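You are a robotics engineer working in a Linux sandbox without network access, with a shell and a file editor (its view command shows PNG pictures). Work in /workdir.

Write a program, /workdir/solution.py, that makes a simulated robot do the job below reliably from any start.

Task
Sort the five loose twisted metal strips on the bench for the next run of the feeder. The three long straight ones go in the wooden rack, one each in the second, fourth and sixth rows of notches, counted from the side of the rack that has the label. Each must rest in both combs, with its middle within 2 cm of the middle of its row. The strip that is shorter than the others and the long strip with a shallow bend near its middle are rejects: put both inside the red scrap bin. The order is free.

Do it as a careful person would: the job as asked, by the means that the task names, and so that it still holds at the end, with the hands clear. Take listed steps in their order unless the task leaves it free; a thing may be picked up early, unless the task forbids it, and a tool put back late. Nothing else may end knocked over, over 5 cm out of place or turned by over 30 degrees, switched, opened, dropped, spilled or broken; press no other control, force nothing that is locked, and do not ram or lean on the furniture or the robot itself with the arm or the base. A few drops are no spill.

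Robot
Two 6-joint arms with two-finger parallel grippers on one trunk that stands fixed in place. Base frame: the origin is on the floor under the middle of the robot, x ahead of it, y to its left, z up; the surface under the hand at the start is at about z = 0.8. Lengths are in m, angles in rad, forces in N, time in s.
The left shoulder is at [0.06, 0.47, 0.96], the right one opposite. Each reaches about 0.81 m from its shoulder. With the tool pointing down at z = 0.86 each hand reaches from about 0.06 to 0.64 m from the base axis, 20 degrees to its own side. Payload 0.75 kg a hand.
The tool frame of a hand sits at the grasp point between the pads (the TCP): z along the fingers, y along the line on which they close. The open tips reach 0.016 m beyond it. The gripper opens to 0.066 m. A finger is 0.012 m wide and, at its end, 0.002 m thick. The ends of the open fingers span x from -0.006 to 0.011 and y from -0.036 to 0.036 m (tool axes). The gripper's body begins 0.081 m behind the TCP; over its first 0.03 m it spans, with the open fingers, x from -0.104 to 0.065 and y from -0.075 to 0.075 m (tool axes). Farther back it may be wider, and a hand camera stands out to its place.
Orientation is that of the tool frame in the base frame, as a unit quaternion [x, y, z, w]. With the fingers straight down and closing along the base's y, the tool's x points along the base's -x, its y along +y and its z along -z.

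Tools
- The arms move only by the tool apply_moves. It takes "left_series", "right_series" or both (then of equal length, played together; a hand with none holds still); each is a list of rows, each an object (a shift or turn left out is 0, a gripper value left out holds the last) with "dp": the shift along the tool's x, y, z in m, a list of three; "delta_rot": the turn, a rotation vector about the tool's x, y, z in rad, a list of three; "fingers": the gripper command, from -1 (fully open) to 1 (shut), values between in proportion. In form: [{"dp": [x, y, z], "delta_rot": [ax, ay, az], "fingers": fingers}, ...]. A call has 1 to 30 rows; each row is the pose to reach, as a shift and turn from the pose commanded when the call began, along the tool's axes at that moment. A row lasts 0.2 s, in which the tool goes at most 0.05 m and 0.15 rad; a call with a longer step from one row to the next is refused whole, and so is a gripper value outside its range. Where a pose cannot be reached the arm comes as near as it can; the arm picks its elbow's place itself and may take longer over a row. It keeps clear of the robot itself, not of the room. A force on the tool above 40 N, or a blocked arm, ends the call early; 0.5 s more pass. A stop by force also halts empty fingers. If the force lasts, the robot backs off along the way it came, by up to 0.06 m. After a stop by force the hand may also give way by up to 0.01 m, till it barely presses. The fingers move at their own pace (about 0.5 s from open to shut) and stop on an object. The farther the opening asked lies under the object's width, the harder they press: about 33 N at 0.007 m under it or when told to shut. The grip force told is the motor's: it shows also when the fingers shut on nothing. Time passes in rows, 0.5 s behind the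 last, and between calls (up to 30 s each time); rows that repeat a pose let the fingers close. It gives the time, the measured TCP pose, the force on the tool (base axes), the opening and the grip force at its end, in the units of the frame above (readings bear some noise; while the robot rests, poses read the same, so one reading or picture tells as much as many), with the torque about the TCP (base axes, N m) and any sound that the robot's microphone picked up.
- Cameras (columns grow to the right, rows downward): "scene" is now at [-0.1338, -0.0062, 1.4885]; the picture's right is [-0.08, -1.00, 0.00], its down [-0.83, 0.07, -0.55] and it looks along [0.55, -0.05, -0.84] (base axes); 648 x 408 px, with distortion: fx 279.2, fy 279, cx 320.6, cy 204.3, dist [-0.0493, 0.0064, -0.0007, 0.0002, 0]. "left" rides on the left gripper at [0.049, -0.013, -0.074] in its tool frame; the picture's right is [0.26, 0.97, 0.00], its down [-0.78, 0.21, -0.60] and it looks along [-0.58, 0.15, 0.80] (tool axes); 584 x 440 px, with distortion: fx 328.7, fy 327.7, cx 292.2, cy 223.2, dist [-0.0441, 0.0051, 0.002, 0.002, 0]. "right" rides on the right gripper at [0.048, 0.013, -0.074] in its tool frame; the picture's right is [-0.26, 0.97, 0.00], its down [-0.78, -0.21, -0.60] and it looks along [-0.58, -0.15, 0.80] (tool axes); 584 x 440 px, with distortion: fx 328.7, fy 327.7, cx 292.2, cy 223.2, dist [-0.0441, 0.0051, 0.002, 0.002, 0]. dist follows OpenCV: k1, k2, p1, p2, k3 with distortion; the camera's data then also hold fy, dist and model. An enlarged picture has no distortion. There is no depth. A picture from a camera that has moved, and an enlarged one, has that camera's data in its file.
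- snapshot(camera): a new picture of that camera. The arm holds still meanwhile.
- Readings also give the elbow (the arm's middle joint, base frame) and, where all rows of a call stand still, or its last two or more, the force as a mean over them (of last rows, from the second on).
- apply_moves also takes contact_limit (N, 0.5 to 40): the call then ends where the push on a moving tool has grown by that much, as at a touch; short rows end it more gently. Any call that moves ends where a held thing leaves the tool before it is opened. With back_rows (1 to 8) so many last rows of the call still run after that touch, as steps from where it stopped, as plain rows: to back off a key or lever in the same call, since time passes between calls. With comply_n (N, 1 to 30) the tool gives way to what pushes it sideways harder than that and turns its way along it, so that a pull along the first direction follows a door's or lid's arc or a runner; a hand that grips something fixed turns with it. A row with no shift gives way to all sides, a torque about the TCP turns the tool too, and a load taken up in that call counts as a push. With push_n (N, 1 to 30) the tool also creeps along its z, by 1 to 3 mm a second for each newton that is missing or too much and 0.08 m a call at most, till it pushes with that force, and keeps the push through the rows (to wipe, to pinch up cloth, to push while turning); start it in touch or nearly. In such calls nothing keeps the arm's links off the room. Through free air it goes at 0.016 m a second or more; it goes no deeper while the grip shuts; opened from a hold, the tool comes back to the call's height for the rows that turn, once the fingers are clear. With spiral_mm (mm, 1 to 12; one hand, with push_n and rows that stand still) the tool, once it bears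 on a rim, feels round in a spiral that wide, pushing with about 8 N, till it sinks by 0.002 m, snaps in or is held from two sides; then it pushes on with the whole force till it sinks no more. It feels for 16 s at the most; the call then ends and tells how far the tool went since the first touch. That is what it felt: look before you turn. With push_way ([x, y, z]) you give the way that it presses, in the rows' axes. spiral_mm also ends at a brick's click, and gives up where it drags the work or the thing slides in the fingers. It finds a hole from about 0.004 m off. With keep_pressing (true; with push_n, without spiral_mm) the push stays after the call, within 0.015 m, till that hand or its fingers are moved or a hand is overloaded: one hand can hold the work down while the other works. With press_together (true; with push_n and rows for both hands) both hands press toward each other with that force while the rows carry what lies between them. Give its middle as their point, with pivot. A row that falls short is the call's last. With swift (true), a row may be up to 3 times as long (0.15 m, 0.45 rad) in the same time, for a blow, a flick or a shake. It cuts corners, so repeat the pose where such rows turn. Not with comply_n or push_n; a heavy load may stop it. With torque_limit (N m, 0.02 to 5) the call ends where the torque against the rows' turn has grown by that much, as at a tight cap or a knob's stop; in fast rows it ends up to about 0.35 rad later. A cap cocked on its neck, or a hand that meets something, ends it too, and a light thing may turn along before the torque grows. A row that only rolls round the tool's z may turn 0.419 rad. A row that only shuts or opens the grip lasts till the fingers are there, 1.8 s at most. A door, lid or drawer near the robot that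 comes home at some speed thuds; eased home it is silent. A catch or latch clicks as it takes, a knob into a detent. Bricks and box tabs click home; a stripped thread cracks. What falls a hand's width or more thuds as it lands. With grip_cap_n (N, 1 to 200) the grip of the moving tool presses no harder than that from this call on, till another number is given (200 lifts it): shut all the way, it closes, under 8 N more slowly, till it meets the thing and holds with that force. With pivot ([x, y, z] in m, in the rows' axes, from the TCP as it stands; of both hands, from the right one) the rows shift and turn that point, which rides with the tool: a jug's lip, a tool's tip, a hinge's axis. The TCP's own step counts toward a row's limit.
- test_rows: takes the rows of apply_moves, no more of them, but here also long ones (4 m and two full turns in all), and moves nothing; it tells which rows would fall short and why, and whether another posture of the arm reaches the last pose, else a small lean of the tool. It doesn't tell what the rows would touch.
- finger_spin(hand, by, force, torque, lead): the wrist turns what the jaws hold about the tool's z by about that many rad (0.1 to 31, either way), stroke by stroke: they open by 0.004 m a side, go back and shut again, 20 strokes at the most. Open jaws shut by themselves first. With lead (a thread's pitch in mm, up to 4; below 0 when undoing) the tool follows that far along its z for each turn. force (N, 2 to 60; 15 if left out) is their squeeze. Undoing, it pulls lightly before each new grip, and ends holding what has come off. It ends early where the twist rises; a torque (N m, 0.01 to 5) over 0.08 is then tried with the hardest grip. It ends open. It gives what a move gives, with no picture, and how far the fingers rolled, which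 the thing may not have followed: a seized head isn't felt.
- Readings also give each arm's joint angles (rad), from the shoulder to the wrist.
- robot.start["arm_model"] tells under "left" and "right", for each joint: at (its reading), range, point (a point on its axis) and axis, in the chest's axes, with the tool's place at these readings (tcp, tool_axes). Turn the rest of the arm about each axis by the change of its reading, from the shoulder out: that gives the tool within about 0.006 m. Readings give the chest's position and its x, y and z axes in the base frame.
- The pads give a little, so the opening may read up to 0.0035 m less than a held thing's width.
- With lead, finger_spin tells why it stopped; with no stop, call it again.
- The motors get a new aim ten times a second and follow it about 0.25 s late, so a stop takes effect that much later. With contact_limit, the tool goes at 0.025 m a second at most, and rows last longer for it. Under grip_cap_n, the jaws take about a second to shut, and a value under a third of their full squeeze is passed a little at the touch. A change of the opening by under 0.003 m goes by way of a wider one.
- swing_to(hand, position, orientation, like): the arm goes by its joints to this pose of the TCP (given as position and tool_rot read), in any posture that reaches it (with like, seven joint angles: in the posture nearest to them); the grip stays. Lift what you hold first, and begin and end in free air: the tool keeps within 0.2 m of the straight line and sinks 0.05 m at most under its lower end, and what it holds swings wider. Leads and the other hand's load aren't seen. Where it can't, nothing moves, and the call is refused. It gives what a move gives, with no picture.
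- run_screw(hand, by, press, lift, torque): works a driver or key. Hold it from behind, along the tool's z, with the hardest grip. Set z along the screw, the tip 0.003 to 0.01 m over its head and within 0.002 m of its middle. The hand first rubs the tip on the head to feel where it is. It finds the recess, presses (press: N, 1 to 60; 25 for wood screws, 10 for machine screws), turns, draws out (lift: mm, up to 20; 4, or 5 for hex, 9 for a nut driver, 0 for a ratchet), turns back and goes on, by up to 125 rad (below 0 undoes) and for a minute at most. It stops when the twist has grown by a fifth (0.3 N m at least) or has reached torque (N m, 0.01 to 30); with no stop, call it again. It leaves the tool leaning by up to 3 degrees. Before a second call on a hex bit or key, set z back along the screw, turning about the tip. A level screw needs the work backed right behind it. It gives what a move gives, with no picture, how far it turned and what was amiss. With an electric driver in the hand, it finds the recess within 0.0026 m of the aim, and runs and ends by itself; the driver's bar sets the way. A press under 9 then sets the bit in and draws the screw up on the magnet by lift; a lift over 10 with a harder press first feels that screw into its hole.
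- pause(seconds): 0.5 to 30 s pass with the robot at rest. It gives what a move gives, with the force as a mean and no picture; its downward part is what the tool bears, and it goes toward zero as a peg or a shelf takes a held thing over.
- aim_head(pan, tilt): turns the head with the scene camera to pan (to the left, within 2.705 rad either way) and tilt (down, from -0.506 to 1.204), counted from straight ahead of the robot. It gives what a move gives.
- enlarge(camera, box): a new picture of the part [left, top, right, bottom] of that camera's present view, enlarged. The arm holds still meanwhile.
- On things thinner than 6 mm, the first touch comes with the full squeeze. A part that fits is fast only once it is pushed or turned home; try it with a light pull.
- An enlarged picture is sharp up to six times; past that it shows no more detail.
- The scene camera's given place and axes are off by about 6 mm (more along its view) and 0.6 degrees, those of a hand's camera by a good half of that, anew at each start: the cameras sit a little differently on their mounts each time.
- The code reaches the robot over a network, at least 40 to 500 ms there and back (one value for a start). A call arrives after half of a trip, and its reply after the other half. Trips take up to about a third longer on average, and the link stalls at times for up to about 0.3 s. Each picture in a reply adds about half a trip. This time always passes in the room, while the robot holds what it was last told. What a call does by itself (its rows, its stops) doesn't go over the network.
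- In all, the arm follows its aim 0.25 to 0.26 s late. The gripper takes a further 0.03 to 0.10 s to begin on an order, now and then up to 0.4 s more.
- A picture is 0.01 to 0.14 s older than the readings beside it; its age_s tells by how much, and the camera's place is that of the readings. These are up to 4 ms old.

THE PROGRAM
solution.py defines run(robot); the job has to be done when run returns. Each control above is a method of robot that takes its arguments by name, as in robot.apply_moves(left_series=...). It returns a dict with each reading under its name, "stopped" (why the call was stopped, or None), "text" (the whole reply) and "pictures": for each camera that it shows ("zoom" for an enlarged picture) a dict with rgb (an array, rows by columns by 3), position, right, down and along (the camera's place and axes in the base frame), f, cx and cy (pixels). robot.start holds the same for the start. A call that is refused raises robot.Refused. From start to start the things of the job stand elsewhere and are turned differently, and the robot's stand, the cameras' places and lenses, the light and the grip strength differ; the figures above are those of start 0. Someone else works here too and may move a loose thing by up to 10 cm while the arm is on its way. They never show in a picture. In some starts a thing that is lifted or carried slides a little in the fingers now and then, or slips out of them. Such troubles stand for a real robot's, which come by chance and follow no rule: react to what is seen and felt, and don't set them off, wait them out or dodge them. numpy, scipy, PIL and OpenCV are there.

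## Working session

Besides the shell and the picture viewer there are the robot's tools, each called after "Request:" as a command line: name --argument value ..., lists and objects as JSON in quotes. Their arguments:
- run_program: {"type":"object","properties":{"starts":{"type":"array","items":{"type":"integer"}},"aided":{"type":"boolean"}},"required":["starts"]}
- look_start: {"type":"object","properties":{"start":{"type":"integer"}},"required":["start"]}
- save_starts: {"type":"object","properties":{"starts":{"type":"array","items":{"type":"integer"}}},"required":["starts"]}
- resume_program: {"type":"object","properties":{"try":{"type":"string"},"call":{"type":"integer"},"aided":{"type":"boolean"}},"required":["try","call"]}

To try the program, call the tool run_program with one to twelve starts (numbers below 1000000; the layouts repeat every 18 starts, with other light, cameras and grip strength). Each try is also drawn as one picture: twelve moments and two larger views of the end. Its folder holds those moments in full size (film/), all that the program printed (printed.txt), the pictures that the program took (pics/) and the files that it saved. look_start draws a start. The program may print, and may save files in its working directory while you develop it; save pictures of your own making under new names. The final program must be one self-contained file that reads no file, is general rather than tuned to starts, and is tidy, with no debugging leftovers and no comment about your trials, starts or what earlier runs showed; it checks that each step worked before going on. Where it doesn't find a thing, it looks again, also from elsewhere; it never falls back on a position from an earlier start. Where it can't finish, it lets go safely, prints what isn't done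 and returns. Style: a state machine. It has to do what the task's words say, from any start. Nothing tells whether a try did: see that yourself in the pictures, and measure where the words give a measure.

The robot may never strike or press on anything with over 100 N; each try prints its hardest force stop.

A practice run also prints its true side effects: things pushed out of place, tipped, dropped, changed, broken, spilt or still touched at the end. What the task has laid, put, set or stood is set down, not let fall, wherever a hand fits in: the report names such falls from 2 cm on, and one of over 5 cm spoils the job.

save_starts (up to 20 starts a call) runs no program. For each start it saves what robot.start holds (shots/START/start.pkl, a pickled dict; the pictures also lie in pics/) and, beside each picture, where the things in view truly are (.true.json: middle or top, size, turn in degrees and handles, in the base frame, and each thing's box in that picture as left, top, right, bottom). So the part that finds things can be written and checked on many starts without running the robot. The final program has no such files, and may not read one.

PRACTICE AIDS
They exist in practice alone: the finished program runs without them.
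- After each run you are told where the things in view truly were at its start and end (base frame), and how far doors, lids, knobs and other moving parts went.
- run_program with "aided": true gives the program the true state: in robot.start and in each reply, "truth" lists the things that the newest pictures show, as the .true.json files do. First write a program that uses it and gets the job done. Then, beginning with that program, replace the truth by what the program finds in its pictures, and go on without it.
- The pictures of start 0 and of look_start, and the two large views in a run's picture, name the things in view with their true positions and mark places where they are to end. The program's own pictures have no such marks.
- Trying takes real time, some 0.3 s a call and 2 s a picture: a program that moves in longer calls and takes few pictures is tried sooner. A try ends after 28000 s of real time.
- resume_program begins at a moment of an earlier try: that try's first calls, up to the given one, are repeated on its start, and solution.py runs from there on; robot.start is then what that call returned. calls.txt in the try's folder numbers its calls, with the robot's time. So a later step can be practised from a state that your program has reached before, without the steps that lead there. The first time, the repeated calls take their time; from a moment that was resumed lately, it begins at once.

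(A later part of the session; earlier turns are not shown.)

```bash
cd /workdir && ls && ls dev src bak && cat dev/mk.sh && cat dev/mkf.py && cat dev/fault_list.txt && wc -l src/*
```

```text
__pycache__
bak
dev
pics
runs
shots
solution.py
src
start0
bak:
sol_013.py
sol_014.py
sol_015.py
src1
src2
src3
src4
src5
src6

dev:
base.py
c1.py
cal0.pkl
cal7.pkl
d1.py
d2.py
e1.py
e2.py
e3.py
e4.py
e5.py
ed20.py
ed21.py
ed30.py
ed31.py
ex1.py
ex2.py
ex3.py
ex4.py
ex5.py
fault_list.txt
faults.py
g1.py
g10.py
g2.py
g3.py
g4.py
g5.py
g6.py
g7.py
g8.py
g9.py
harness.py
held.pkl
i1.py
k1.py
k2.py
k3.py
k4.py
k5.py
k6.py
k7.py
k8.py
k9.py
lib.py
m1.py
m10.py
m11.py
m12.py
m13.py
m2.py
m3.py
m4.py
m5.py
m6.py
m7.py
m8.py
m9.py
mk.sh
mkf.py
mont.py
n1.py
n10.py
n11.py
n2.py
n3.py
n4.py
n5.py
n6.py
n7.py
n8.py
n9.py
o.png
p1.py
p1b.py
p1c.py
p2.py
rec.py
s1.py
s2.py
s3.py
show.py
sm.sh
sub.py
t1.py
t2.py
t3.py
v1.py
vis0.py
x1.py

src:
a_geometry.py
b_vision.py
c_models.py
d_strips.py
e_arm.py
f_calibration.py
g_planner.py
h_cell.py
i_job.py
cd /workdir; if [ "$1" = final ]; then cat src/[a-z]_*.py > solution.py; else cat src/[a-z]_*.py dev/harness.py > solution.py; fi; python -m py_compile solution.py; python -m pyflakes solution.py 2>/dev/null
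import json,subprocess,sys
subprocess.run('sh dev/mk.sh',shell=True)
SIG={n:[t for t in json.load(open(f'shots/{n}/pics/000_scene.true.json'))['things'] if 'short' in t['name']][0]['centre'][:2] for n in range(18)}
open('solution.py','a').write(open('dev/faults.py').read().replace('#LIST#',f'SIG={SIG}\n'+open('dev/fault_list.txt').read()))
FAULTS={
 11:{1:('move',(0.011,-0.08,0.0)),3:('move',(-0.005,0.04,0.0)),5:('move',(0,0.04,0))},
 9:{2:('move',(0.0,-0.04,0.0)),3:('drop',0.8)},
 3:{3:('move',(0,-0.08,0))},
}
  123 src/a_geometry.py
  212 src/b_vision.py
  255 src/c_models.py
  256 src/d_strips.py
  233 src/e_arm.py
   92 src/f_calibration.py
  244 src/g_planner.py
  197 src/h_cell.py
  336 src/i_job.py
 1948 total
```

```bash
cd /workdir && cat src/i_job.py src/h_cell.py
```

```text
# ---------------------------------------------------------------- the state machine

class Job:
    """Each state is a method that returns the next state. A Setback leads to recover."""

    HEAD_AIMS = [(-0.15, 0.8), (-0.1, 0.9), (-0.25, 0.75), (0.0, 0.8), (-0.15, 0.7)]
    MOST_STEPS, MOST_SETBACKS, MOST_PICKS, MOST_SEARCHES = 300, 20, 20, 2

    def __init__(self, robot):
        self.robot, self.cell = robot, Cell(robot)
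        self.aims, self.calibrated = list(self.HEAD_AIMS), False
        self.setbacks = self.picks = self.searches = self.troubles_with_load = 0
        self.inspected, self.tried_grasps, self.least_match = [], [], Strip.LEAST_MATCH
        self.arm = self.strip = self.goal = self.ignored = self.grasp_pose = self.held = self.release_pose = None

    def run(self):
        state = self.locate
        for _ in range(self.MOST_STEPS):
            try:
                state = state()
            except (Setback, self.robot.Refused) as trouble:
                print(f"{state.__name__}: {trouble}")
                self.setbacks += 1
                state = self.recover
            if state is None or self.setbacks > self.MOST_SETBACKS:
                break
        self.finish()

    def locate(self):
        """Find rack and bin, with the head aimed differently each time."""
        cell, self.calibrated = self.cell, False
        if not self.aims:
            return None
        for arm in cell.arms:
            cell.park(arm)
        cell.begin(*self.aims.pop(0))
        cell.rack, cell.bin = (cell.find_fixture(kind, view) for kind, view in zip((Rack, Bin), cell.tiles()))
        cell.find_feeder()
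        return self.calibrate

    def calibrate(self):
        cell = self.cell
        for arm, fixture, tile, distances, height in ((cell.right, cell.rack, cell.TILES[0], (0.2, 0.36), 0.94),
                                                      (cell.left, cell.bin, cell.TILES[1], (0.3, 0.5), 1.0)):
            worked = cell.calibrate(arm, fixture, distances, height)
            way = cell.track(fixture, cell.scene_view(tile), least=np.inf)
            if not worked or way is None or way > 0.004:
                raise Setback(f"the {arm.hand} arm's pictures do not agree with the scene camera's")
            cell.find_feeder()
        self.calibrated = True
        return self.survey

    def survey(self):
        """With the arms out of the way, see what has moved and what is left to do."""
        cell = self.cell
        for arm in cell.arms:
            cell.park(arm)
        views = cell.tiles()
        if any(cell.track(fixture, view) is None for fixture, view in zip((cell.rack, cell.bin), views)):
            return self.locate
        views = [view.without([cell.bin]) for view in views]
        for strip in (*cell.loose, *cell.racked.values()):
            if strip.has_moved(views):
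                cell.forget(strip)
        for order in (views, views[::-1]):
            for strip in cell.discover(order, BENCH_Z + 0.015):
                self.note(strip)
        return self.choose

    def note(self, strip):
        """Take in a strip that the scene camera has found, after a closer look."""
        for _ in range(3):
            guess, strip = strip, strip.measured([self.cell.scene_view(strip.surroundings)], Strip.NEARBY)
            if np.linalg.norm(strip.middle - guess.middle) < 0.015:
                break
        self.cell.loose.append(strip)

    def doubtful(self):
        """The loose strips that need a look from near by: those off the bench's top, or too many of their kind."""
        cell = self.cell
        kinds = [strip.kind for strip in cell.strips]
        strips = [strip for strip in cell.loose if strip not in self.inspected]
        return ([strip for strip in strips if strip.raised or cell.bin.surrounds(strip.middle)]
                or [strip for strip in strips if kinds.count(strip.kind) > KINDS[strip.kind]])

    def choose(self):
        """Pick the next strip, the arm, the goal and the grasp."""
        cell = self.cell
        for self.strip in self.doubtful():
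            self.goal = None
            self.arm = cell.left if self.strip.middle[1] > -0.1 else cell.right
            return self.inspect
        if self.picks == self.MOST_PICKS:
            return None
        for self.strip, self.arm, self.goal, self.ignored in self.routes():
            self.grasp_pose = cell.planner(self.arm, self.ignored).grasp(self.strip, self.goal, self.staleness)
            if self.grasp_pose is not None:
                self.picks += 1
                self.tried_grasps.append(self.grasp_pose)
                return self.approach
        return self.search if cell.missing else None

    def routes(self):
        """Ways to go on, the best first: a strip, an arm, a goal and the strips that the fingers may touch."""
        cell = self.cell
        strips = sorted(cell.loose,
                        key=lambda strip: (not strip.raised, list(KINDS).index(strip.kind), -strip.middle[0]))
        for direct, jostle in ((True, False), (False, False), (True, True), (False, True)):
            for strip in strips:
                goal = self.goal_for(strip) if direct else BenchGoal()
                for arm in cell.arms[::1 if strip.kind == "straight" else -1] if goal else ():
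                    yield strip, arm, goal, cell.loose[:] if jostle else [strip]

    def goal_for(self, strip):
        """The bin for a reject; else the farthest free row, or the nearest for a strip that lies on the rack."""
        rack = self.cell.rack
        if strip.kind != "straight":
            return BinGoal(self.cell.bin)
        rows = [row for row in ROWS if row not in self.cell.racked]
        if rack.surrounds(strip.middle):
            rows.sort(key=lambda row: abs(rack.seat(row)[0] - rack.local(strip.middle)[0]))
        return RowGoal(rack, rows[0]) if rows else None

    def staleness(self, tools):
        """A cost for grasps like those that were tried before."""
        return sum(8 * (np.linalg.norm(tools[:, :3, 3] - tried[:3, 3], axis=1) < 0.015) for tried in self.tried_grasps)

    def approach(self):
        """Come down on the strip in stages, and correct the grasp by a picture at each."""
        cell, arm, surveyed = self.cell, self.arm, self.strip
        for height, speed, tolerance, spread in ((0.05, 0.04, 0.01, Strip.NEARED), (0, 0.015, 0.002, Strip.STILL)):
            stage = shifted(backed(self.grasp_pose, 0.03), Z * height)
            cell.travel(arm, stage, speed)
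            arm.settle(stage, tolerance)
            if surveyed.has_moved([cell.scene_view(surveyed.surroundings).without([cell.bin])]):
                raise Setback("the strip seems to have moved")
            views = [cell.hand_view(arm)]
            strip = self.strip.fitted(views, spread)
            cell.forget(self.strip)
            if strip.match(views) < Strip.LEAST_MATCH - 0.06:
                raise Setback("the strip is no longer where it was")
            sunk = 0 if strip.raised else BENCH_Z + STRIP_RADIUS - strip.middle[2]
            grasps = cell.planner(arm, self.ignored).grasps(strip.carried(frame(Z * sunk)), self.remoteness)
            self.grasp_pose = shifted(grasps[0][0], -Z * sunk)
            self.strip = strip
            cell.loose.append(strip)
            if height:
                arm.grip(Planner.OPENING)
        return self.grasp

    def remoteness(self, tools):
        """A cost for grasps unlike the chosen one."""
        return (excess(np.linalg.norm(tools[:, :3, 3] - self.grasp_pose[:3, 3], axis=1), 0.015, 0.001)
                + excess(np.linalg.norm(tools[:, :3, :3] - self.grasp_pose[:3, :3], axis=(1, 2)), 0.04, 0.01))

    def grasp(self):
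        arm = self.arm
        arm.move(backed(self.grasp_pose, Planner.PINCH_HEIGHT), 0.008)
        arm.grip(Planner.PINCH)
        arm.move(self.grasp_pose, 0.003, learn=False)
        self.cell.forget(self.strip)
        self.held, self.troubles_with_load = self.strip.carried(invert(arm.tool())), 0
        arm.grip(0)
        if not (arm.holds and arm.opening > 0.0026):
            self.held = None
            raise Setback("the fingers have no good hold of the strip")
        arm.rise(arm.tool()[2, 3] + 0.03)
        return self.lift

    def check_grip(self):
        if not self.arm.holds:
            raise Setback("there is no strip in the fingers")

    def measure_load(self):
        """See how the strip sits in the fingers, and plan where to let go of it."""
        cell, arm = self.cell, self.arm
        self.check_grip()
        views = [cell.hand_view(arm)]
        strip = self.held.carried(arm.tool())
        views.append(cell.scene_view(strip.surroundings))
        pivot = carry(invert(self.held.pose), X * PAD_X)[0]
        found = strip.sought(views, [Strip.HELD, Strip.SLIPPED], pivot)
        if found.match(views) < Strip.LEAST_MATCH:
            raise Setback("the strip in the fingers cannot be made out")
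        self.held = found.with_ends(views, 0.1).carried(invert(arm.tool()))
        self.least_match = min(0.7 * found.match(views[:1]), Strip.LEAST_MATCH)
        self.plan_release()

    def plan_release(self):
        tool = self.arm.tool()
        release = self.cell.planner(self.arm).release(self.held.carried(tool), tool, self.goal)
        if not release:
            raise Setback("the strip cannot be laid down as it is held")
        self.release_pose = release[0]

    def lift(self):
        self.measure_load()
        return self.carry

    def carry(self):
        self.cell.travel(self.arm, shifted(self.release_pose, Z * self.goal.hover), 0.03, self.held.axis())
        return self.align

    def align(self):
        """Over the goal: check that it has not moved and that the strip has not slid."""
        cell, fixture = self.cell, self.goal.fixture
        if fixture:
            way = cell.track(fixture, cell.scene_view(cell.TILES[fixture is cell.bin]), least=0.003)
            if way is None or way > 0.003:
                return self.stand_by
        planned = self.release_pose
        self.measure_load()
        return self.lay if np.linalg.norm(gap(planned, self.release_pose)[:3]) < 0.02 else self.carry

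    def stand_by(self):
        """The goal seems to have moved: get out of the scene camera's way and look at it."""
        cell, fixture = self.cell, self.goal.fixture
        self.arm.rise(self.arm.tool()[2, 3] + 0.03)
        cell.park(self.arm, self.held.axis())
        views = cell.tiles()
        if cell.track(fixture, views[fixture is cell.bin]) is None:
            raise Setback("the goal is not in sight")
        self.plan_release()
        return self.carry

    def lay(self):
        arm, goal = self.arm, self.goal
        for height, tolerance in ((goal.hover, 0.003), (0.013, 0.0012)):
            arm.settle(shifted(self.release_pose, Z * height), tolerance)
        self.check_grip()
        views = [self.cell.hand_view(arm)]
        if self.held.carried(arm.tool()).fitted(views, Strip.STILL).match(views) < self.least_match:
            raise Setback("the strip has shifted in the fingers")
        arm.land(shifted(self.release_pose, -Z * goal.sink))
        self.strip, self.held = self.held.carried(arm.tool()), None
        self.cell.withdraw(arm, goal.opening)
        arm.grip(FULL_OPENING)
        if goal.fixture is self.cell.rack:
            self.cell.loose.append(self.strip)
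            return self.inspect
        return self.check_bin if goal.fixture else self.survey

    def check_bin(self):
        """Count the strips in the bin afresh. One that was seen there before may now lie under the new one."""
        cell = self.cell
        earlier, cell.binned = cell.binned, []
        points = np.vstack([strip.axis(strip.stations(0.03)) for strip in (self.strip, *earlier)])
        cell.sweep(self.arm, points, [0.015], 4)
        if len(cell.binned) == 1:
            top, = cell.binned
            cell.binned += [strip for strip in earlier if strip.length != top.length and top.distance(strip) < 0.02]
        return self.survey

    def inspect(self):
        """Look at a strip from near by, to tell how it lies."""
        cell, arm, strip, views = self.cell, self.arm, self.strip, []
        others = [other for other in cell.strips if other is not strip]
        for pose in cell.planner(arm, [strip]).lookouts(strip.axis(strip.stations(0.03)), 3):
            cell.travel(arm, pose)
            views.append(cell.hand_view(arm))
            cell.park(arm)
            cell.track(cell.rack, cell.scene_view(cell.TILES[0]))
            cell.register(views[-1])
            both = [view.without(others) for view in (*views, cell.scene_view(strip.surroundings))]
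            found = strip.sought(both, [Strip.LAID])
            found = (found.with_ends(both, 0.04).fitted(both, Strip.STILL) if self.goal
                     else found.measured(both, Strip.NEARBY))
            if found.match(both[:-1]) > Strip.LEAST_MATCH - 0.04:
                cell.forget(strip)
                cell.file(found)
                self.inspected.append(found)
                return self.survey if self.goal else self.choose
        cell.forget(strip)
        raise Setback("the strip is not to be seen where it should lie")

    def search(self):
        """Look with the hands' cameras for strips that the scene camera does not show."""
        cell = self.cell
        self.searches += 1
        if self.searches > self.MOST_SEARCHES:
            return None
        area = grid((-0.05, 0.05), np.linspace(-0.16, 0.16, 9), [0.02]).reshape(-1, 3)
        for arm, place in ((cell.left, cell.bin.pose), (cell.right, cell.rack.pose),
                           (cell.left, standing((0.33, 0.15, 0))), (cell.right, standing((0.33, -0.33, 0)))):
            cell.sweep(arm, carry(place, area), (0.015, 0.06, 0.12), 2 * self.searches)
        return self.survey

    def recover(self):
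        """After a setback: back off, then go on with the load, set it down, or begin with a new survey."""
        for arm in self.cell.arms:
            if arm.stopped:
                arm.back_off()
        if not self.calibrated:
            return self.locate
        if self.held and self.arm.holds:
            self.troubles_with_load += 1
            if self.troubles_with_load > 2:
                self.goal = BenchGoal()
            return self.rise if self.troubles_with_load < 5 else self.let_go
        self.held = None
        if self.arm and self.arm.opening < Planner.OPENING - 0.005:
            self.cell.withdraw(self.arm, Planner.OPENING)
        return self.survey

    def rise(self):
        """Take the load up above everything, to see it anew."""
        self.arm.rise(CLEAR_Z)
        return self.lift

    def let_go(self):
        """Lower the load straight down onto whatever is under it, and open."""
        arm, load, self.held = self.arm, self.held.axis(), None
        lowest = shifted(arm.tool(), Z * (BENCH_Z + TIP_Z - arm.tool()[2, 3]))
        rise = self.cell.planner(arm).lifts(lowest[None], Planner.OPENING, [0.004], load)[0, 0]
        arm.move(shifted(lowest, Z * (rise + 0.003)))
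        return self.recover

    def finish(self):
        """Leave the hands empty and clear, and tell what is not done."""
        cell = self.cell
        steps = [self.let_go] if self.held and self.arm.holds else []
        for step in (*steps, self.recover, lambda: cell.park(cell.right), lambda: cell.park(cell.left)):
            try:
                step()
            except (Setback, self.robot.Refused) as trouble:
                print(f"finish: {trouble}")
        left = [f"no strip is known to rest in row {row}" for row in sorted(ROWS) if row not in cell.racked]
        if len(cell.binned) != 2:
            left.append(f"the count of strips seen in the bin is {len(cell.binned)}, not 2")
        print("Not done: " + "; ".join(left) + "." if left else "Done: three strips are racked, two are in the bin.")


def run(robot):
    Job(robot).run()


# ---------------------------------------------------------------- the bench as the robot knows it

class Cell:
    """The arms, the cameras and what they have shown."""

    TILES = [corners((0.29, 0.31, 0.02), (0.44, y, BENCH_Z + 0.02)) for y in (-0.33, 0.12)]

    def __init__(self, robot):
        self.robot = robot
        self.right, self.left = self.arms = [Arm(robot, hand) for hand in ("right", "left")]
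        self.scene = self.head = self.calibration = self.rack = self.bin = self.feeder = None
        self.tints, self.sighted = {}, {}
        self.loose, self.racked, self.binned = [], {}, []

    @property
    def strips(self):
        return [*self.loose, *self.racked.values(), *self.binned]

    @property
    def missing(self):
        return max(sum(KINDS.values()) - len(self.strips), 0)

    def things(self, without=()):
        return [thing for thing in (self.rack, self.bin, self.feeder, *self.strips) if thing and thing not in without]

    def planner(self, arm, without=()):
        return Planner(arm, self.things(without))

    def travel(self, arm, pose, speed=0.04, load=None):
        """Go to a pose over the things between. The feeder is too high for that: the poses themselves keep off it."""
        arm.follow(self.planner(arm, [self.feeder]).way(pose, load), speed)

    def park(self, arm, load=None):
        pose = frame((0.30, arm.shoulder[1], 1.15), rot(Y * np.pi))
        if arm.miss(pose) > 0.05:
            self.travel(arm, pose, load=load)
            arm.lag = arm.LAG.copy()
        if load is None and arm.opening < FULL_OPENING - 0.005:
            arm.grip(FULL_OPENING)

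    def withdraw(self, arm, opening):
        """Open a little and draw the fingers back along themselves, or straight up out of the bin."""
        arm.grip(opening)
        if self.bin.surrounds(arm.tool()[:3, 3]):
            arm.rise(CLEAR_Z)
        else:
            arm.move(backed(arm.tool(), 0.045))

    # Pictures

    def view(self, viewer, picture):
        """A picture with the robot masked out. A camera's first one gives the colour of the bench."""
        view = View(picture, viewer.camera(), self.tints.get(viewer, (0, 0)))
        for arm in self.arms:
            for part in arm.hulls(own_camera=arm is viewer):
                view.cover(part, 4)
        if viewer in self.arms:
            view.covered |= grow(view.dark & grow(view.covered, 61), 5)
        if viewer not in self.tints:
            pixels = view.pixels(bench_grid(BENCH_Z, 0.01, (0.22, 0.45), (-0.55, 0.5)))
            pixels = pixels[view.sees(pixels)]
            self.tints[viewer] = [np.median(sample(view.tint[..., k], pixels)) for k in (0, 1)]
            return self.view(viewer, picture)
        return view

    def hand_view(self, arm):
        picture = self.robot.snapshot(camera=arm.hand)["pictures"][arm.hand]
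        arm.sync(picture)
        return self.view(arm, picture)

    def scene_view(self, points):
        """An enlarged picture of some points from the scene camera."""
        whole = View(self.scene, self.head.camera())
        pixels = np.clip(whole.pixels(points), 20, (whole.width - 20, whole.height - 20))
        box = np.r_[pixels.min(0) - 10, pixels.max(0) + 10].astype(int).tolist()
        return self.view(self.head, self.robot.enlarge(camera="scene", box=box)["pictures"]["zoom"])

    def tiles(self):
        """Pictures of the rack's and of the bin's side of the bench."""
        return [self.scene_view(tile) for tile in self.TILES]

    # Rack, bin and feeder

    def begin(self, pan, tilt):
        """Aim the head and begin a new calibration, with no fixture and no strip known."""
        self.robot.aim_head(pan=pan, tilt=tilt)
        self.scene = self.robot.snapshot(camera="scene")["pictures"]["scene"]
        self.head, self.calibration = Head(self.scene), Calibration()
        for viewer in (self.head, *self.arms):
            self.calibration.add(viewer)
        self.sighted, self.loose, self.racked, self.binned = {}, [], {}, []

    def learn(self, viewer, view, fixture):
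        """Calibrate by a fixture in a picture; tells whether it was where it might be."""
        fit = self.calibration.look(viewer, view, fixture)
        if fit:
            self.calibration.learn(viewer, view, fixture, fit)
        return fit is not None

    def find_fixture(self, kind, view):
        fixture = kind.find(view)
        if fixture:
            self.calibration.add(fixture)
        if not (fixture and self.learn(self.head, view, fixture)):
            raise Setback(f"the {kind.__name__.lower()} is not in sight")
        if kind is Rack and fixture.print_share(view, 1) > fixture.print_share(view, -1):
            fixture = Rack(fixture.place + [0, 0, np.pi])
            self.calibration.add(fixture)
            self.learn(self.head, view, fixture)
        return fixture

    def find_feeder(self):
        self.feeder = Feeder.find(self.view(self.head, self.scene))

    def calibrate(self, arm, fixture, distances, height):
        """Fit the camera's mount by the fingertips, then the arm by views of a fixture; tells whether it worked."""
        view, edges = self.hand_view(arm), fingertip_edges(arm.opening)
        view.covered[:] = False
        outline = Outline(view, -view.light / 60, view.covered, lambda x: view.pixels(edges, nudge(arm.mount, x)))
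        fit = Fit(outline, np.diag(arm.ERROR_SPREAD[12:] ** 2), 3000)
        if fit.share > 0.6:
            self.calibration.learn_mount(arm, fit)
        good = 0
        for pose in self.planner(arm).vantages(fixture.pose[:3, 3], distances, height, 7):
            self.travel(arm, pose)
            good += self.learn(arm, self.hand_view(arm), fixture)
        self.park(arm)
        return good >= 4

    def register(self, view):
        """Correct the pose of a hand camera's picture by the rack, if that shows well."""
        fit = self.rack.fit(view, lambda x: nudge(view.pose, x), np.diag(np.repeat((0.003, 0.008), 3) ** 2), 1000)
        if fit:
            view.pose = nudge(view.pose, fit.x)

    def track(self, fixture, view, least=0.0):
        """Follow a fixture that has gone farther than least; tells how far it went, or None if it is out of sight."""
        place = fixture.sighted(view)
        if place is None:
            return None
        change = place - self.sighted.get(fixture, fixture.place)
        way = np.linalg.norm(change[:2]) + 0.15 * abs(change[2])
        if way > least:
            before, riders = fixture.pose, [strip for strip in self.strips if fixture.surrounds(strip.middle)]
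            fixture.place = fixture.place + change * (fixture in self.sighted)
            self.sighted[fixture] = place
            for strip in riders:
                strip.pose = fixture.pose @ invert(before) @ strip.pose
        return way

    # Strips

    def forget(self, strip):
        self.loose, self.binned = ([other for other in group if other is not strip]
                                   for group in (self.loose, self.binned))
        self.racked = {row: other for row, other in self.racked.items() if other is not strip}

    def file(self, strip):
        """Count a strip that was seen from near by as racked, binned or loose."""
        row = self.rack.row_of(strip)
        if row:
            self.racked[row] = strip
        else:
            (self.binned if self.bin.holds(strip) else self.loose).append(strip)

    def discover(self, views, height, xs=WORK_X, ys=WORK_Y):
        """Those of the missing strips that the first of the views shows at about a height."""
        found, duds = [], []
        if not self.missing:
            return found
        views, relief = [view.without(self.strips) for view in views], Relief(self.things())
        for piece in sightings(views[0], height, xs, ys):
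            if len(found) == self.missing or len(duds) == 15:
                break
            if piece.in_sight(views[:1]) < 0.5 or any(dud.distance(piece) < 0.006 for dud in duds):
                continue
            strip = identify(piece, views, relief)
            if strip:
                found.append(strip)
                views, relief = [view.without([strip]) for view in views], Relief(self.things() + found)
            else:
                duds.append(piece)
        return found

    def sweep(self, arm, points, heights, count):
        """Look for missing strips around some points with a hand's camera, from up to count poses."""
        xs, ys = np.column_stack([points.min(0) - 0.08, points.max(0) + 0.08])[:2]
        for lookout in self.planner(arm).lookouts(points, count):
            if self.missing:
                self.travel(arm, lookout)
                view = self.hand_view(arm)
                for height in heights:
                    for strip in self.discover([view], BENCH_Z + height, xs, ys):
                        self.file(strip)
        self.park(arm)
```

```bash
cd /workdir && cat dev/faults.py dev/harness.py dev/sm.sh; cat src/e_arm.py
```

```text
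# ---- dev fault injection
import os as _os, re as _re
FAULTS={}
#LIST#
def _inject():
    m=_re.findall(r'start(\d+)',_os.getcwd()); 
    return int(m[-1]) if m else None
_run0=run
def run(robot):
    n=_inject()
    if n is None:
        T=[t for t in robot.start['truth'] if 'short' in t['name']][0]; n=min(SIG,key=lambda k:np.linalg.norm(np.array(SIG[k])-T['centre'][:2]))
    plan=dict(FAULTS.get(n%18,{})); print('faults',n%18,plan)
    c0,a0=Job.carry,Job.approach
    def carry_(j):
        f=plan.get(j.picks); arm=j.arm; cell=j.cell
        if f and f[0]=='drop':
            del plan[j.picks]
            path=cell.planner(arm,[cell.feeder]).way(shifted(j.release_pose,Z*j.goal.hover),j.held.axis())
            P=np.array([arm.tool(q)[:3,3] for q in path]); d=np.r_[0,np.cumsum(np.linalg.norm(np.diff(P,axis=0),axis=1))]
            k=max(2,int(np.searchsorted(d,f[1]*d[-1]))); arm.follow(path[:k]); arm.grip(0.035); arm.grip(0)
            j.robot.say('   INJECT drop at',arm.tool()[:3,3]*1e3); arm.command,arm.stopped=None,True
            raise Setback('injected drop')
        if f and f[0]=='slide':
            del plan[j.picks]
            arm.read(j.robot.apply_moves(**{arm.hand+'_series':[{'fingers':1.0}]*f[2]},grip_cap_n=f[1]))
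            arm.read(j.robot.apply_moves(**{arm.hand+'_series':[{'fingers':1.0}]*3},grip_cap_n=200)); j.robot.say('   INJECT slide',arm.opening)
        if f and f[0]=='goal':
            del plan[j.picks]; fx=j.goal.fixture; b=fx.pose; fx.place=fx.place+f[1]; cell.sighted[fx]=cell.sighted[fx]+f[1]
            for s in cell.strips:
                if np.all(np.abs(carry(invert(b),s.middle)[:2])<fx.CORNERS[-1,:2]): s.pose=fx.pose@invert(b)@s.pose
            j.robot.say('   INJECT goal'); j.plan_release()
        return c0(j)
    def approach_(j):
        f=plan.get(j.picks)
        if f and f[0]=='move':
            del plan[j.picks]; M=frame(j.strip.middle+[*f[1][:2],0],rot(Z*f[1][2]))@frame(-j.strip.middle)
            j.strip.pose=M@j.strip.pose; j.grasp_pose=M@j.grasp_pose; j.robot.say('   INJECT move')
        return a0(j)
    carry_.__name__='carry'; approach_.__name__='approach'
    Job.carry,Job.approach=carry_,approach_
    _run0(robot)

# ---- dev harness
import pickle as _pk, time as _tm, traceback as _tb, functools as _ft
np.set_printoptions(linewidth=200,suppress=True,precision=1)
class Rec:
    def __init__(s, robot):
        s._r=robot; s.start=robot.start; s.Refused=robot.Refused; s.log=[('start',{},robot.start)]; s.truth=robot.start.get('truth'); s.t=0; s.f=open('trace.txt','w')
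    def __getattr__(s,name):
        f=getattr(s._r,name)
        def call(**kw):
            r=f(**kw); s.log.append((name,kw,r)); s.t=r.get('time',s.t)
            if r.get('truth'): s.truth=r['truth']
            if r.get('stopped'): s.say('   STOP',r['stopped'])
            for k in r:
                if 'sound' in k and r[k]: s.say('   SOUND',r[k])
            return r
        return call
    def note(s,*a): s.log.append(('note',a,{}))
    def say(s,*a): print(*a,file=s.f,flush=True)
def _d(s):
    a=s.pose[:3,0]*np.sign(s.pose[1,0])
    return f"{s.kind[:3]}({s.middle[0]*1e3:.0f},{s.middle[1]*1e3:.0f},{s.middle[2]*1e3:.0f} y{np.degrees(np.arctan2(a[1],a[0])):.1f} p{np.degrees(a[2]):.0f})"
def _T(R,near=None):
    T=[t for t in R.truth or [] if 'twisted' in t['name']]
    if near is not None and T: T=[min(T,key=lambda t:np.linalg.norm(t['centre']-near))]
    return ' '.join(f"T{t['name'][:2]}({t['centre'][0]*1e3:.0f},{t['centre'][1]*1e3:.0f},{t['centre'][2]*1e3:.0f} y{t['yaw']%180:.0f})" for t in T)
def _rack(R):
    g=[t for t in R.truth or [] if 'fourth rack' in t['name']]
    if g: R.rk=np.r_[np.array(g[0]['top'][:2])*1e3,g[0]['yaw']]
    return R.__dict__.get('rk')
def run(robot):
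    R=Rec(robot); last={}
    v0=Cell.view
    def view(c,viewer,picture):
        first=viewer not in c.tints; v=v0(c,viewer,picture)
        if not first: R.note('view',last.get('state'),v.pose,v.bench_tint,np.packbits(v.covered),viewer.tool() if viewer in c.arms else None,c.rack.place.copy() if c.rack else np.zeros(3),c.bin.place.copy() if c.bin else np.zeros(3),dict(truth=R.truth,strip=J.strip and dict(J.strip.__dict__),held=J.held and dict(J.held.__dict__),tool=J.arm and J.arm.tool()))
        return v
    Cell.view=view
    m0=Strip.match
    def match(s,vs): last['m']=m0(s,vs); return last['m']
    Strip.match=match
    hm0=Strip.has_moved
    def has_moved(s,vs):
        r=hm0(s,vs)
        if last['state']=='approach':
            now,st=s.fitted(vs,Strip.STILL),s.stations()
            R.say(f"   check {'MOVED' if r else ''} sight{s.in_sight(vs):.2f} m{now.match(vs):.2f} slide{np.linalg.norm(now.with_ends(vs,0.1).middle-now.middle)*1e3:.0f} rims{np.linalg.norm(now.rims(st)-s.rims(st),axis=2).max()*1e3:.1f}")
        return r
    Strip.has_moved=has_moved
    mv0=Arm.move
    def move(a,pose,speed=0.012,learn=True):
        mv0(a,pose,speed,learn)
        if not learn: g=gap(pose,a.tool()); R.say('   end miss',g[:3]*1e3,np.degrees(g[3:]),'F',a.reply[a.hand+'_force'])
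    Arm.move=move
    t0=Cell.track
    def track(c,f,v,least=0.0):
        w=t0(c,f,v,least)
        if w is None or w>.0015: R.say('   track',type(f).__name__,w)
        return w
    Cell.track=track
    def wrap(name):
        f=getattr(Job,name)
        @_ft.wraps(f)
        def g(j):
            last['state']=name; c=j.cell; r0=_rack(R); t=_tm.process_time(); n=len(R.log); err=''
            try: return f(j)
            except Exception as e: err='!! '+str(e)[:70]; raise
            finally:
                x=''
                if name=='check_bin': x=' '.join(map(_d,c.binned))+' '+' '.join(_T(R,s.middle) for s in c.binned)
                if name in('survey','search'): x=' '.join(map(_d,c.loose))+f' R{list(c.racked)} B{len(c.binned)}'
                if name=='calibrate' and R.truth:
                    T0={t['name']:t for t in R.start['truth']}
                    x=f"off rack {(carry(c.rack.pose,c.rack.seat(4))-T0['fourth rack groove']['top'])[:2]*1e3} bin {(c.bin.place[:2]-T0['red scrap bin']['centre'][:2])*1e3}"
                if name in('choose','approach') and j.grasp_pose is not None and j.goal and j.strip:
                    h=invert(j.grasp_pose)@j.strip.pose; x=f"{_d(j.strip)} {j.arm.hand[0]} {type(j.goal).__name__}{getattr(j.goal,'row','')} lean{np.int32(np.degrees(j.grasp_pose[:2,2]))} h{h[:3,3]*1e3} y{np.degrees(h[1,0]/h[0,0]):.0f} m{last.get('m',0):.2f} "+_T(R,j.strip.middle)
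                if name in('grasp','lift','align') and j.held:
                    h=j.held.pose; s=j.held.carried(j.arm.tool()); x=f"w{j.arm.opening*1e3:.1f} h{h[:3,3]*1e3} y{np.degrees(h[1,0]/h[0,0]):.1f} p{np.degrees(h[2,0]/h[0,0]):.1f}"
                    if name!='grasp': x+=f" m{last['m']:.2f} {_d(s)} {_T(R,s.middle)}"
                    if name=='align': x+=f" rel lean{np.int32(np.degrees(j.release_pose[:2,2]))} z{(j.release_pose@h)[2,3]*1e3:.0f}"
                if name=='lay': x=_d(j.strip)+f" m{last['m']:.2f} "+_T(R,j.strip.middle)
                if name=='inspect' and c.strips:
                    s=min(c.strips,key=lambda s:np.linalg.norm(s.middle-j.strip.middle)); x=f"{_d(s)} m{last['m']:.2f} {'LOOSE' if s in c.loose else 'ok'} {_T(R,s.middle)}"
                if name in('lift','align') and j.held and not err:
                    T=[t for t in R.truth or [] if 'twisted' in t['name']]; s=j.held.carried(j.arm.tool())
                    if T and min(np.linalg.norm(t['centre']-s.middle) for t in T)>.014: x+=' OFF'
                if name in('calibrate','lay','check_bin','survey','grasp'):
                    b=[np.r_[np.array(t['centre'][:2])*1e3,t['yaw']] for t in R.truth or [] if t['name']=='red scrap bin']
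                    if b:
                        if 'bin' in last and np.abs(b[0]-last['bin']).max()>2.5: x+=f" BIN MOVED {b[0]-last['bin']}"
                        last['bin']=b[0]
                r1=_rack(R)
                if r0 is not None and r1 is not None and np.abs(r1-r0).max()>1.5: x+=f' RACK MOVED {r1-r0}'
                R.say(f'{n} {R.t:.0f}s c{_tm.process_time()-t:.0f} {name}',x,err)
        setattr(Job,name,g)
    for n in 'locate calibrate survey choose approach grasp lift carry align stand_by lay inspect check_bin search recover rise let_go'.split(): wrap(n)
    J=Job.__new__(Job); J.strip=J.held=J.arm=None; J.__init__(R)
    try: J.run()
    except Exception: print(_tb.format_exc()[-1500:])
    finally: _pk.dump(R.log,open('log.pkl','wb')); print('picks',J.picks,'time',R.t)
# summary of traces: only what is unusual
for d in /workdir/runs/$1_start*; do echo "== $(basename $d)"; grep "!!\|MOVED\|OFF\|STOP\|SOUND\|LOOSE\|track\|search\|stand_by\|let_go" $d/trace.txt | cut -c1-210 | head -${2:-12}; done

# ---------------------------------------------------------------- arms

class Setback(Exception):
    """A step did not work."""


class Arm:
    """One arm: its true kinematics, and moves that make up for the friction in its joints.

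    errors holds the joints' zero errors (6), a nudge to the arm's foot (6) and a
    nudge to the camera on its mount (6).
    """

    ERROR_SPREAD = np.r_[[0.03] * 3, [0.06] * 3, 0.008, 0.008, 0.004, [0.003] * 3, [0.005] * 3, [0.006] * 3]
    LAG = np.radians([[-0.15, -1.8, -0.5, -0.2, -0.3, -0.25], [0.15, 0.4, 0.5, 0.2, 0.3, 0.25]])

    def __init__(self, robot, hand):
        self.robot, self.hand = robot, hand
        model = robot.start["arm_model"][hand]
        chest = np.array(robot.start["chest position"])
        self.used = np.linalg.norm(model["axis"], axis=1) > 0.5
        self.home = np.array(model["at"])[self.used]
        self.limits = np.array(model["range"])[self.used]
        self.pivots = np.array(model["point"])[self.used] + chest
        self.axes = unit(np.array(model["axis"])[self.used])
        self.shoulder = self.pivots[1]
        self.home_tool = frame(model["tcp"] + chest, square(np.array(model["tool_axes"]).T))
        self.mount = invert(self.home_tool) @ camera_pose(robot.start["pictures"][hand])
        self.errors = np.zeros(18)
        self.lag = self.LAG.copy()
        self.heading = np.zeros(6, int)
        self.command, self.stopped = None, False
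        self.read(robot.start)

    def read(self, reply):
        self.reply = reply
        self.q = np.array(reply[self.hand + "_joint angles"])[self.used]
        self.opening = reply[self.hand + "_gripper_width"]

    def sync(self, picture):
        """Take the motor angles from the stated pose of the hand's camera, which is finer and fresher."""
        q = self.solve(camera_pose(picture) @ invert(self.mount), errors=np.zeros(18))
        self.q = self.q if q is None else q

    @property
    def holds(self):
        return self.reply[self.hand + "_finger_force"] > 4 and 0.0018 < self.opening < 0.021

    def chain(self, q):
        """By the arm's model alone: the tool's pose and the joints' axes and pivots."""
        turn, shift, axes, pivots = np.eye(3), np.zeros(3), [], []
        for axis, pivot, angle in zip(self.axes, self.pivots, q - self.home):
            axes.append(turn @ axis)
            pivots.append(turn @ pivot + shift)
            turn = turn @ rot(axis * angle)
            shift = pivots[-1] - turn @ pivot
        return frame(shift, turn) @ self.home_tool, np.array(axes), np.array(pivots)

    def foot(self, errors):
        return nudge(frame(self.shoulder), errors[6:12]) @ frame(-self.shoulder)

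    def tool(self, q=None, errors=None):
        errors = self.errors if errors is None else errors
        return self.foot(errors) @ self.chain((self.q if q is None else q) + errors[:6])[0]

    def camera(self, q=None, errors=None):
        errors = self.errors if errors is None else errors
        return self.tool(q, errors) @ nudge(self.mount, errors[12:])

    def hulls(self, own_camera):
        """Convex sets of points that together cover the arm in a picture."""
        fingers = [finger_points(side, self.opening, 0.06 if own_camera else 0.09) for side in (-1, 1)]
        if own_camera:
            return [carry(self.tool(), np.vstack([points, points + (-0.04, 0.1 * side, 0)]))
                    for side, points in zip((-1, 1), fingers)]
        joints = carry(self.foot(self.errors), self.chain(self.q + self.errors[:6])[2][[1, 2, 4]])
        links = [corners(FOREARM_RADIUS, joint) for joint in joints]
        return ([carry(self.tool(), part) for part in fingers + BODY_PARTS]
                + [np.vstack(pair) for pair in itertools.pairwise(links)])

    def solve(self, pose, seed=None, errors=None):
        """The motor angles, near the seed, that truly put the tool at a pose; None if there are none."""
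        errors = self.errors if errors is None else errors
        goal = invert(self.foot(errors)) @ pose
        q = (self.q if seed is None else seed).copy()
        weights = np.array([1, 1, 1, 0.2, 0.2, 0.2])
        for _ in range(30):
            tool, axes, pivots = self.chain(q + errors[:6])
            miss = gap(tool, goal) * weights
            if np.linalg.norm(miss) < 2e-5:
                return q
            slopes = np.vstack([np.cross(axes, tool[:3, 3] - pivots).T, axes.T]) * weights[:, None]
            step = slopes.T @ np.linalg.solve(slopes @ slopes.T + 1e-5 * np.eye(6), miss)
            q = np.clip(q + step / max(1, np.abs(step).max() / 0.5), self.limits[:, 0] + 0.04, self.limits[:, 1] - 0.04)
        return None

    def stretch(self, pose):
        """How far the wrist is from the shoulder with the tool at a pose."""
        return np.linalg.norm(carry(pose, -Z * WRIST_LENGTH) - self.shoulder)

    def posture(self, pose):
        """The motor angles for a pose with the elbow up, the wrist bent down and room to spare; else None."""
        if not 0.14 < self.stretch(pose) < 0.595:
            return None
        turn = np.arctan2(*(carry(pose, -Z * WRIST_LENGTH) - self.shoulder)[1::-1])
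        seed = np.array([turn * self.axes[0, 2], 0.5, 1.2, 0, 1.3, 0])
        tool, axes, _ = self.chain(seed)
        across = pose[:3, 0] - axes[5] * (pose[:3, 0] @ axes[5])
        seed[5] = np.clip(np.arctan2(np.cross(tool[:3, 0], across) @ axes[5], tool[:3, 0] @ across), -2.9, 2.9)
        q = self.solve(pose, seed)
        spare = q is not None and np.all((q > self.limits[:, 0] + 0.1) & (q < self.limits[:, 1] - 0.1))
        return q if spare and q[4] > 0.3 and abs(q[3]) < 1.4 else None

    def straight(self, start, pose):
        """Motor angles along the straight way from the angles start to a pose; None if there is none."""
        begin = self.tool(start)
        change = gap(begin, pose)
        count = int(max(np.linalg.norm(change[:3]) / 0.02, np.linalg.norm(change[3:]) / 0.12)) + 1
        path = [start]
        for k in range(1, count + 1):
            q = self.solve(nudge(begin, change * k / count), path[-1])
                return None
            path.append(q)
        return path

    def drive(self, q):
        """The pose to command so that the joints, going the way they go, come to rest at q."""
        return self.chain(q + self.lag[self.heading, range(6)] * self.load(q))[0]

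    def load(self, q):
        """The shoulder's friction grows with the reach."""
        reach = np.linalg.norm((self.chain(q)[2][4] - self.shoulder)[:2])
        return np.array([1, (0.17 + reach) / 0.6, 1, 1, 1, 1])

    def anchor(self):
        """Command a known pose, since rows count from the last command."""
        self.heading = np.array([1, 0, 1, 1, 1, 1])
        pose = self.drive(self.q)
        self.read(self.robot.swing_to(hand=self.hand, position=pose[:3, 3].tolist(),
                                      orientation=Rotation.from_matrix(pose[:3, :3]).as_quat().tolist(),
                                      like=self.reply[self.hand + "_joint angles"]))
        self.command = pose

    def back_off(self):
        """After a stop: rise a little from wherever the last command is."""
        self.command, self.stopped = self.chain(self.q)[0], False
        self.play([shifted(self.command, Z * 0.015), shifted(self.command, Z * 0.03)])
        self.command = None

    def play(self, poses, **grip):
        """Command a series of poses, one to a row, with rows put in where a step is too long."""
        series = [self.command]
        for pose in poses:
            begin = series[-1]
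            change = gap(begin, pose)
            count = int(max(np.linalg.norm(change[:3]) / 0.045, np.linalg.norm(change[3:]) / 0.14)) + 1
            series += [nudge(begin, change * k / count) for k in range(1, count + 1)]
        for first in range(1, len(series), 22):
            part = series[first:first + 22]
            local = [invert(self.command) @ pose for pose in part]
            rows = [{"dp": pose[:3, 3].tolist(), "delta_rot": rotvec(pose[:3, :3]).tolist(), **grip} for pose in local]
            self.read(self.robot.apply_moves(**{self.hand + "_series": rows}))
            self.command = frame(part[-1][:3, 3], square(part[-1][:3, :3]))
            if self.reply["stopped"]:
                self.command, self.stopped = None, True
                raise Setback(f"the {self.hand} arm stopped: {self.reply['stopped']}")

    def follow(self, path, speed=0.03, learn=True):
        """Go along a path of motor angles, at up to speed metres a row, easing in and out."""
        if self.command is None:
            self.anchor()
        path = np.array(path)
        steps = np.array([gap(a, b) for a, b in itertools.pairwise(self.tool(q) for q in path)])
        lengths = np.maximum(np.linalg.norm(steps[:, :3], axis=1), 0.25 * np.linalg.norm(steps[:, 3:], axis=1))
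        gone = np.r_[0, np.cumsum(lengths + 1e-9)]
        marks = [gone[-1]]
        while marks[0] > 0:
            room = min(marks[0], gone[-1] - marks[0])
            marks.insert(0, max(0, marks[0] - min(speed, 0.003 + 0.9 * room)))
        stops = np.column_stack([np.interp(marks, gone, angles) for angles in path.T])
        poses, turned_at, driven = [], stops[0], np.zeros(6, bool)
        for q in stops[1:]:
            moving = np.abs(q - turned_at) > 0.001
            self.heading = np.where(moving, q > turned_at, self.heading)
            turned_at, driven = np.where(moving, q, turned_at), driven | moving
            poses.append(self.drive(q))
        self.play(poses + poses[-1:])
        if learn:
            short = np.clip((path[-1] - self.q) / self.load(self.q), -0.01, 0.01) * driven
            self.lag[self.heading, range(6)] += 0.8 * short
            self.lag = np.clip(self.lag, self.LAG - 0.02, self.LAG + 0.02)

    def move(self, pose, speed=0.012, learn=True):
        path = self.straight(self.q, pose)
        if path is None:
            raise Setback(f"the {self.hand} arm cannot reach a pose")
        self.follow(path, speed, learn)

    def rise(self, height):
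        """Go straight up to a height, if the tool is lower."""
        tool = self.tool()
        if tool[2, 3] < height - 0.002:
            self.move(shifted(tool, Z * (height - tool[2, 3])))

    def land(self, pose):
        """Come down slowly to a pose at which the load may touch things, and make up for falling short."""
        self.move(pose, 0.005, learn=False)
        short = self.tool()[2, 3] - pose[2, 3]
        if short > 0.001:
            self.play([shifted(self.command, -Z * min(short, 0.004))] * 2)

    def miss(self, pose):
        """How far the tool, or a point a hand's length from it, is from where a pose has it."""
        change = gap(self.tool(), pose)
        return np.linalg.norm(change[:3]) + 0.1 * np.linalg.norm(change[3:])

    def settle(self, pose, tolerance=0.0015):
        for _ in range(6):
            if self.miss(pose) < tolerance:
                return
            self.move(pose)

    def grip(self, opening):
        if self.command is None:
            self.anchor()
        self.play([self.command] * 4, fingers=float(np.clip(1 - 2 * opening / FULL_OPENING, -1, 1)))


def camera_pose(picture):
    return frame(picture["position"], square(np.column_stack([picture["right"], picture["down"], picture["along"]])))
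```

```bash
cd /workdir && grep -h "^faults" runs/*/printed.txt | sort | uniq | cut -c1-250; grep -l "INJECT slide" runs/*/trace.txt; ls runs | tail -20; diff -r src bak/src6 && echo same; df -h /workdir | tail -1
```

```text
faults 11 {1: ('move', (0.0, -0.08, 0.0)), 2: ('slide', 1, 6), 3: ('goal', (-0.03, 0.04, 0.1)), 5: ('drop', 0.97)}
faults 11 {1: ('move', (0.011, -0.08, 0.0)), 3: ('move', (-0.005, 0.04, 0.0)), 5: ('move', (0, 0.04, 0))}
faults 16 {3: ('drop', 0.9), 5: ('goal', (-0.02, -0.05, -0.1)), 6: ('move', (0.0, 0.04, 0.0))}
faults 3 {3: ('move', (0, -0.08, 0))}
faults 6 {1: ('drop', 0.55), 4: ('move', (-0.02, 0.06, 0.0)), 5: ('drop', 0.8)}
faults 8 {2: ('drop', 0.75), 4: ('slide', 1.5, 5), 5: ('drop', 0.5)}
faults 9 {2: ('move', (0.0, -0.04, 0.0)), 3: ('drop', 0.8)}
runs/017_start11/trace.txt
runs/017_start8/trace.txt
018_start27
018_start29
019_start304929
019_start37813
019_start426545
019_start552884
019_start628860
019_start738399
019_start772768
019_start818086
019_start876409
019_start878650
019_start918969
019_start941634
020_start180002
020_start270005
020_start426545
020_start772768
020_start90001
020_start941634
same
/dev/vda        252G   10G   72G  13% /
```

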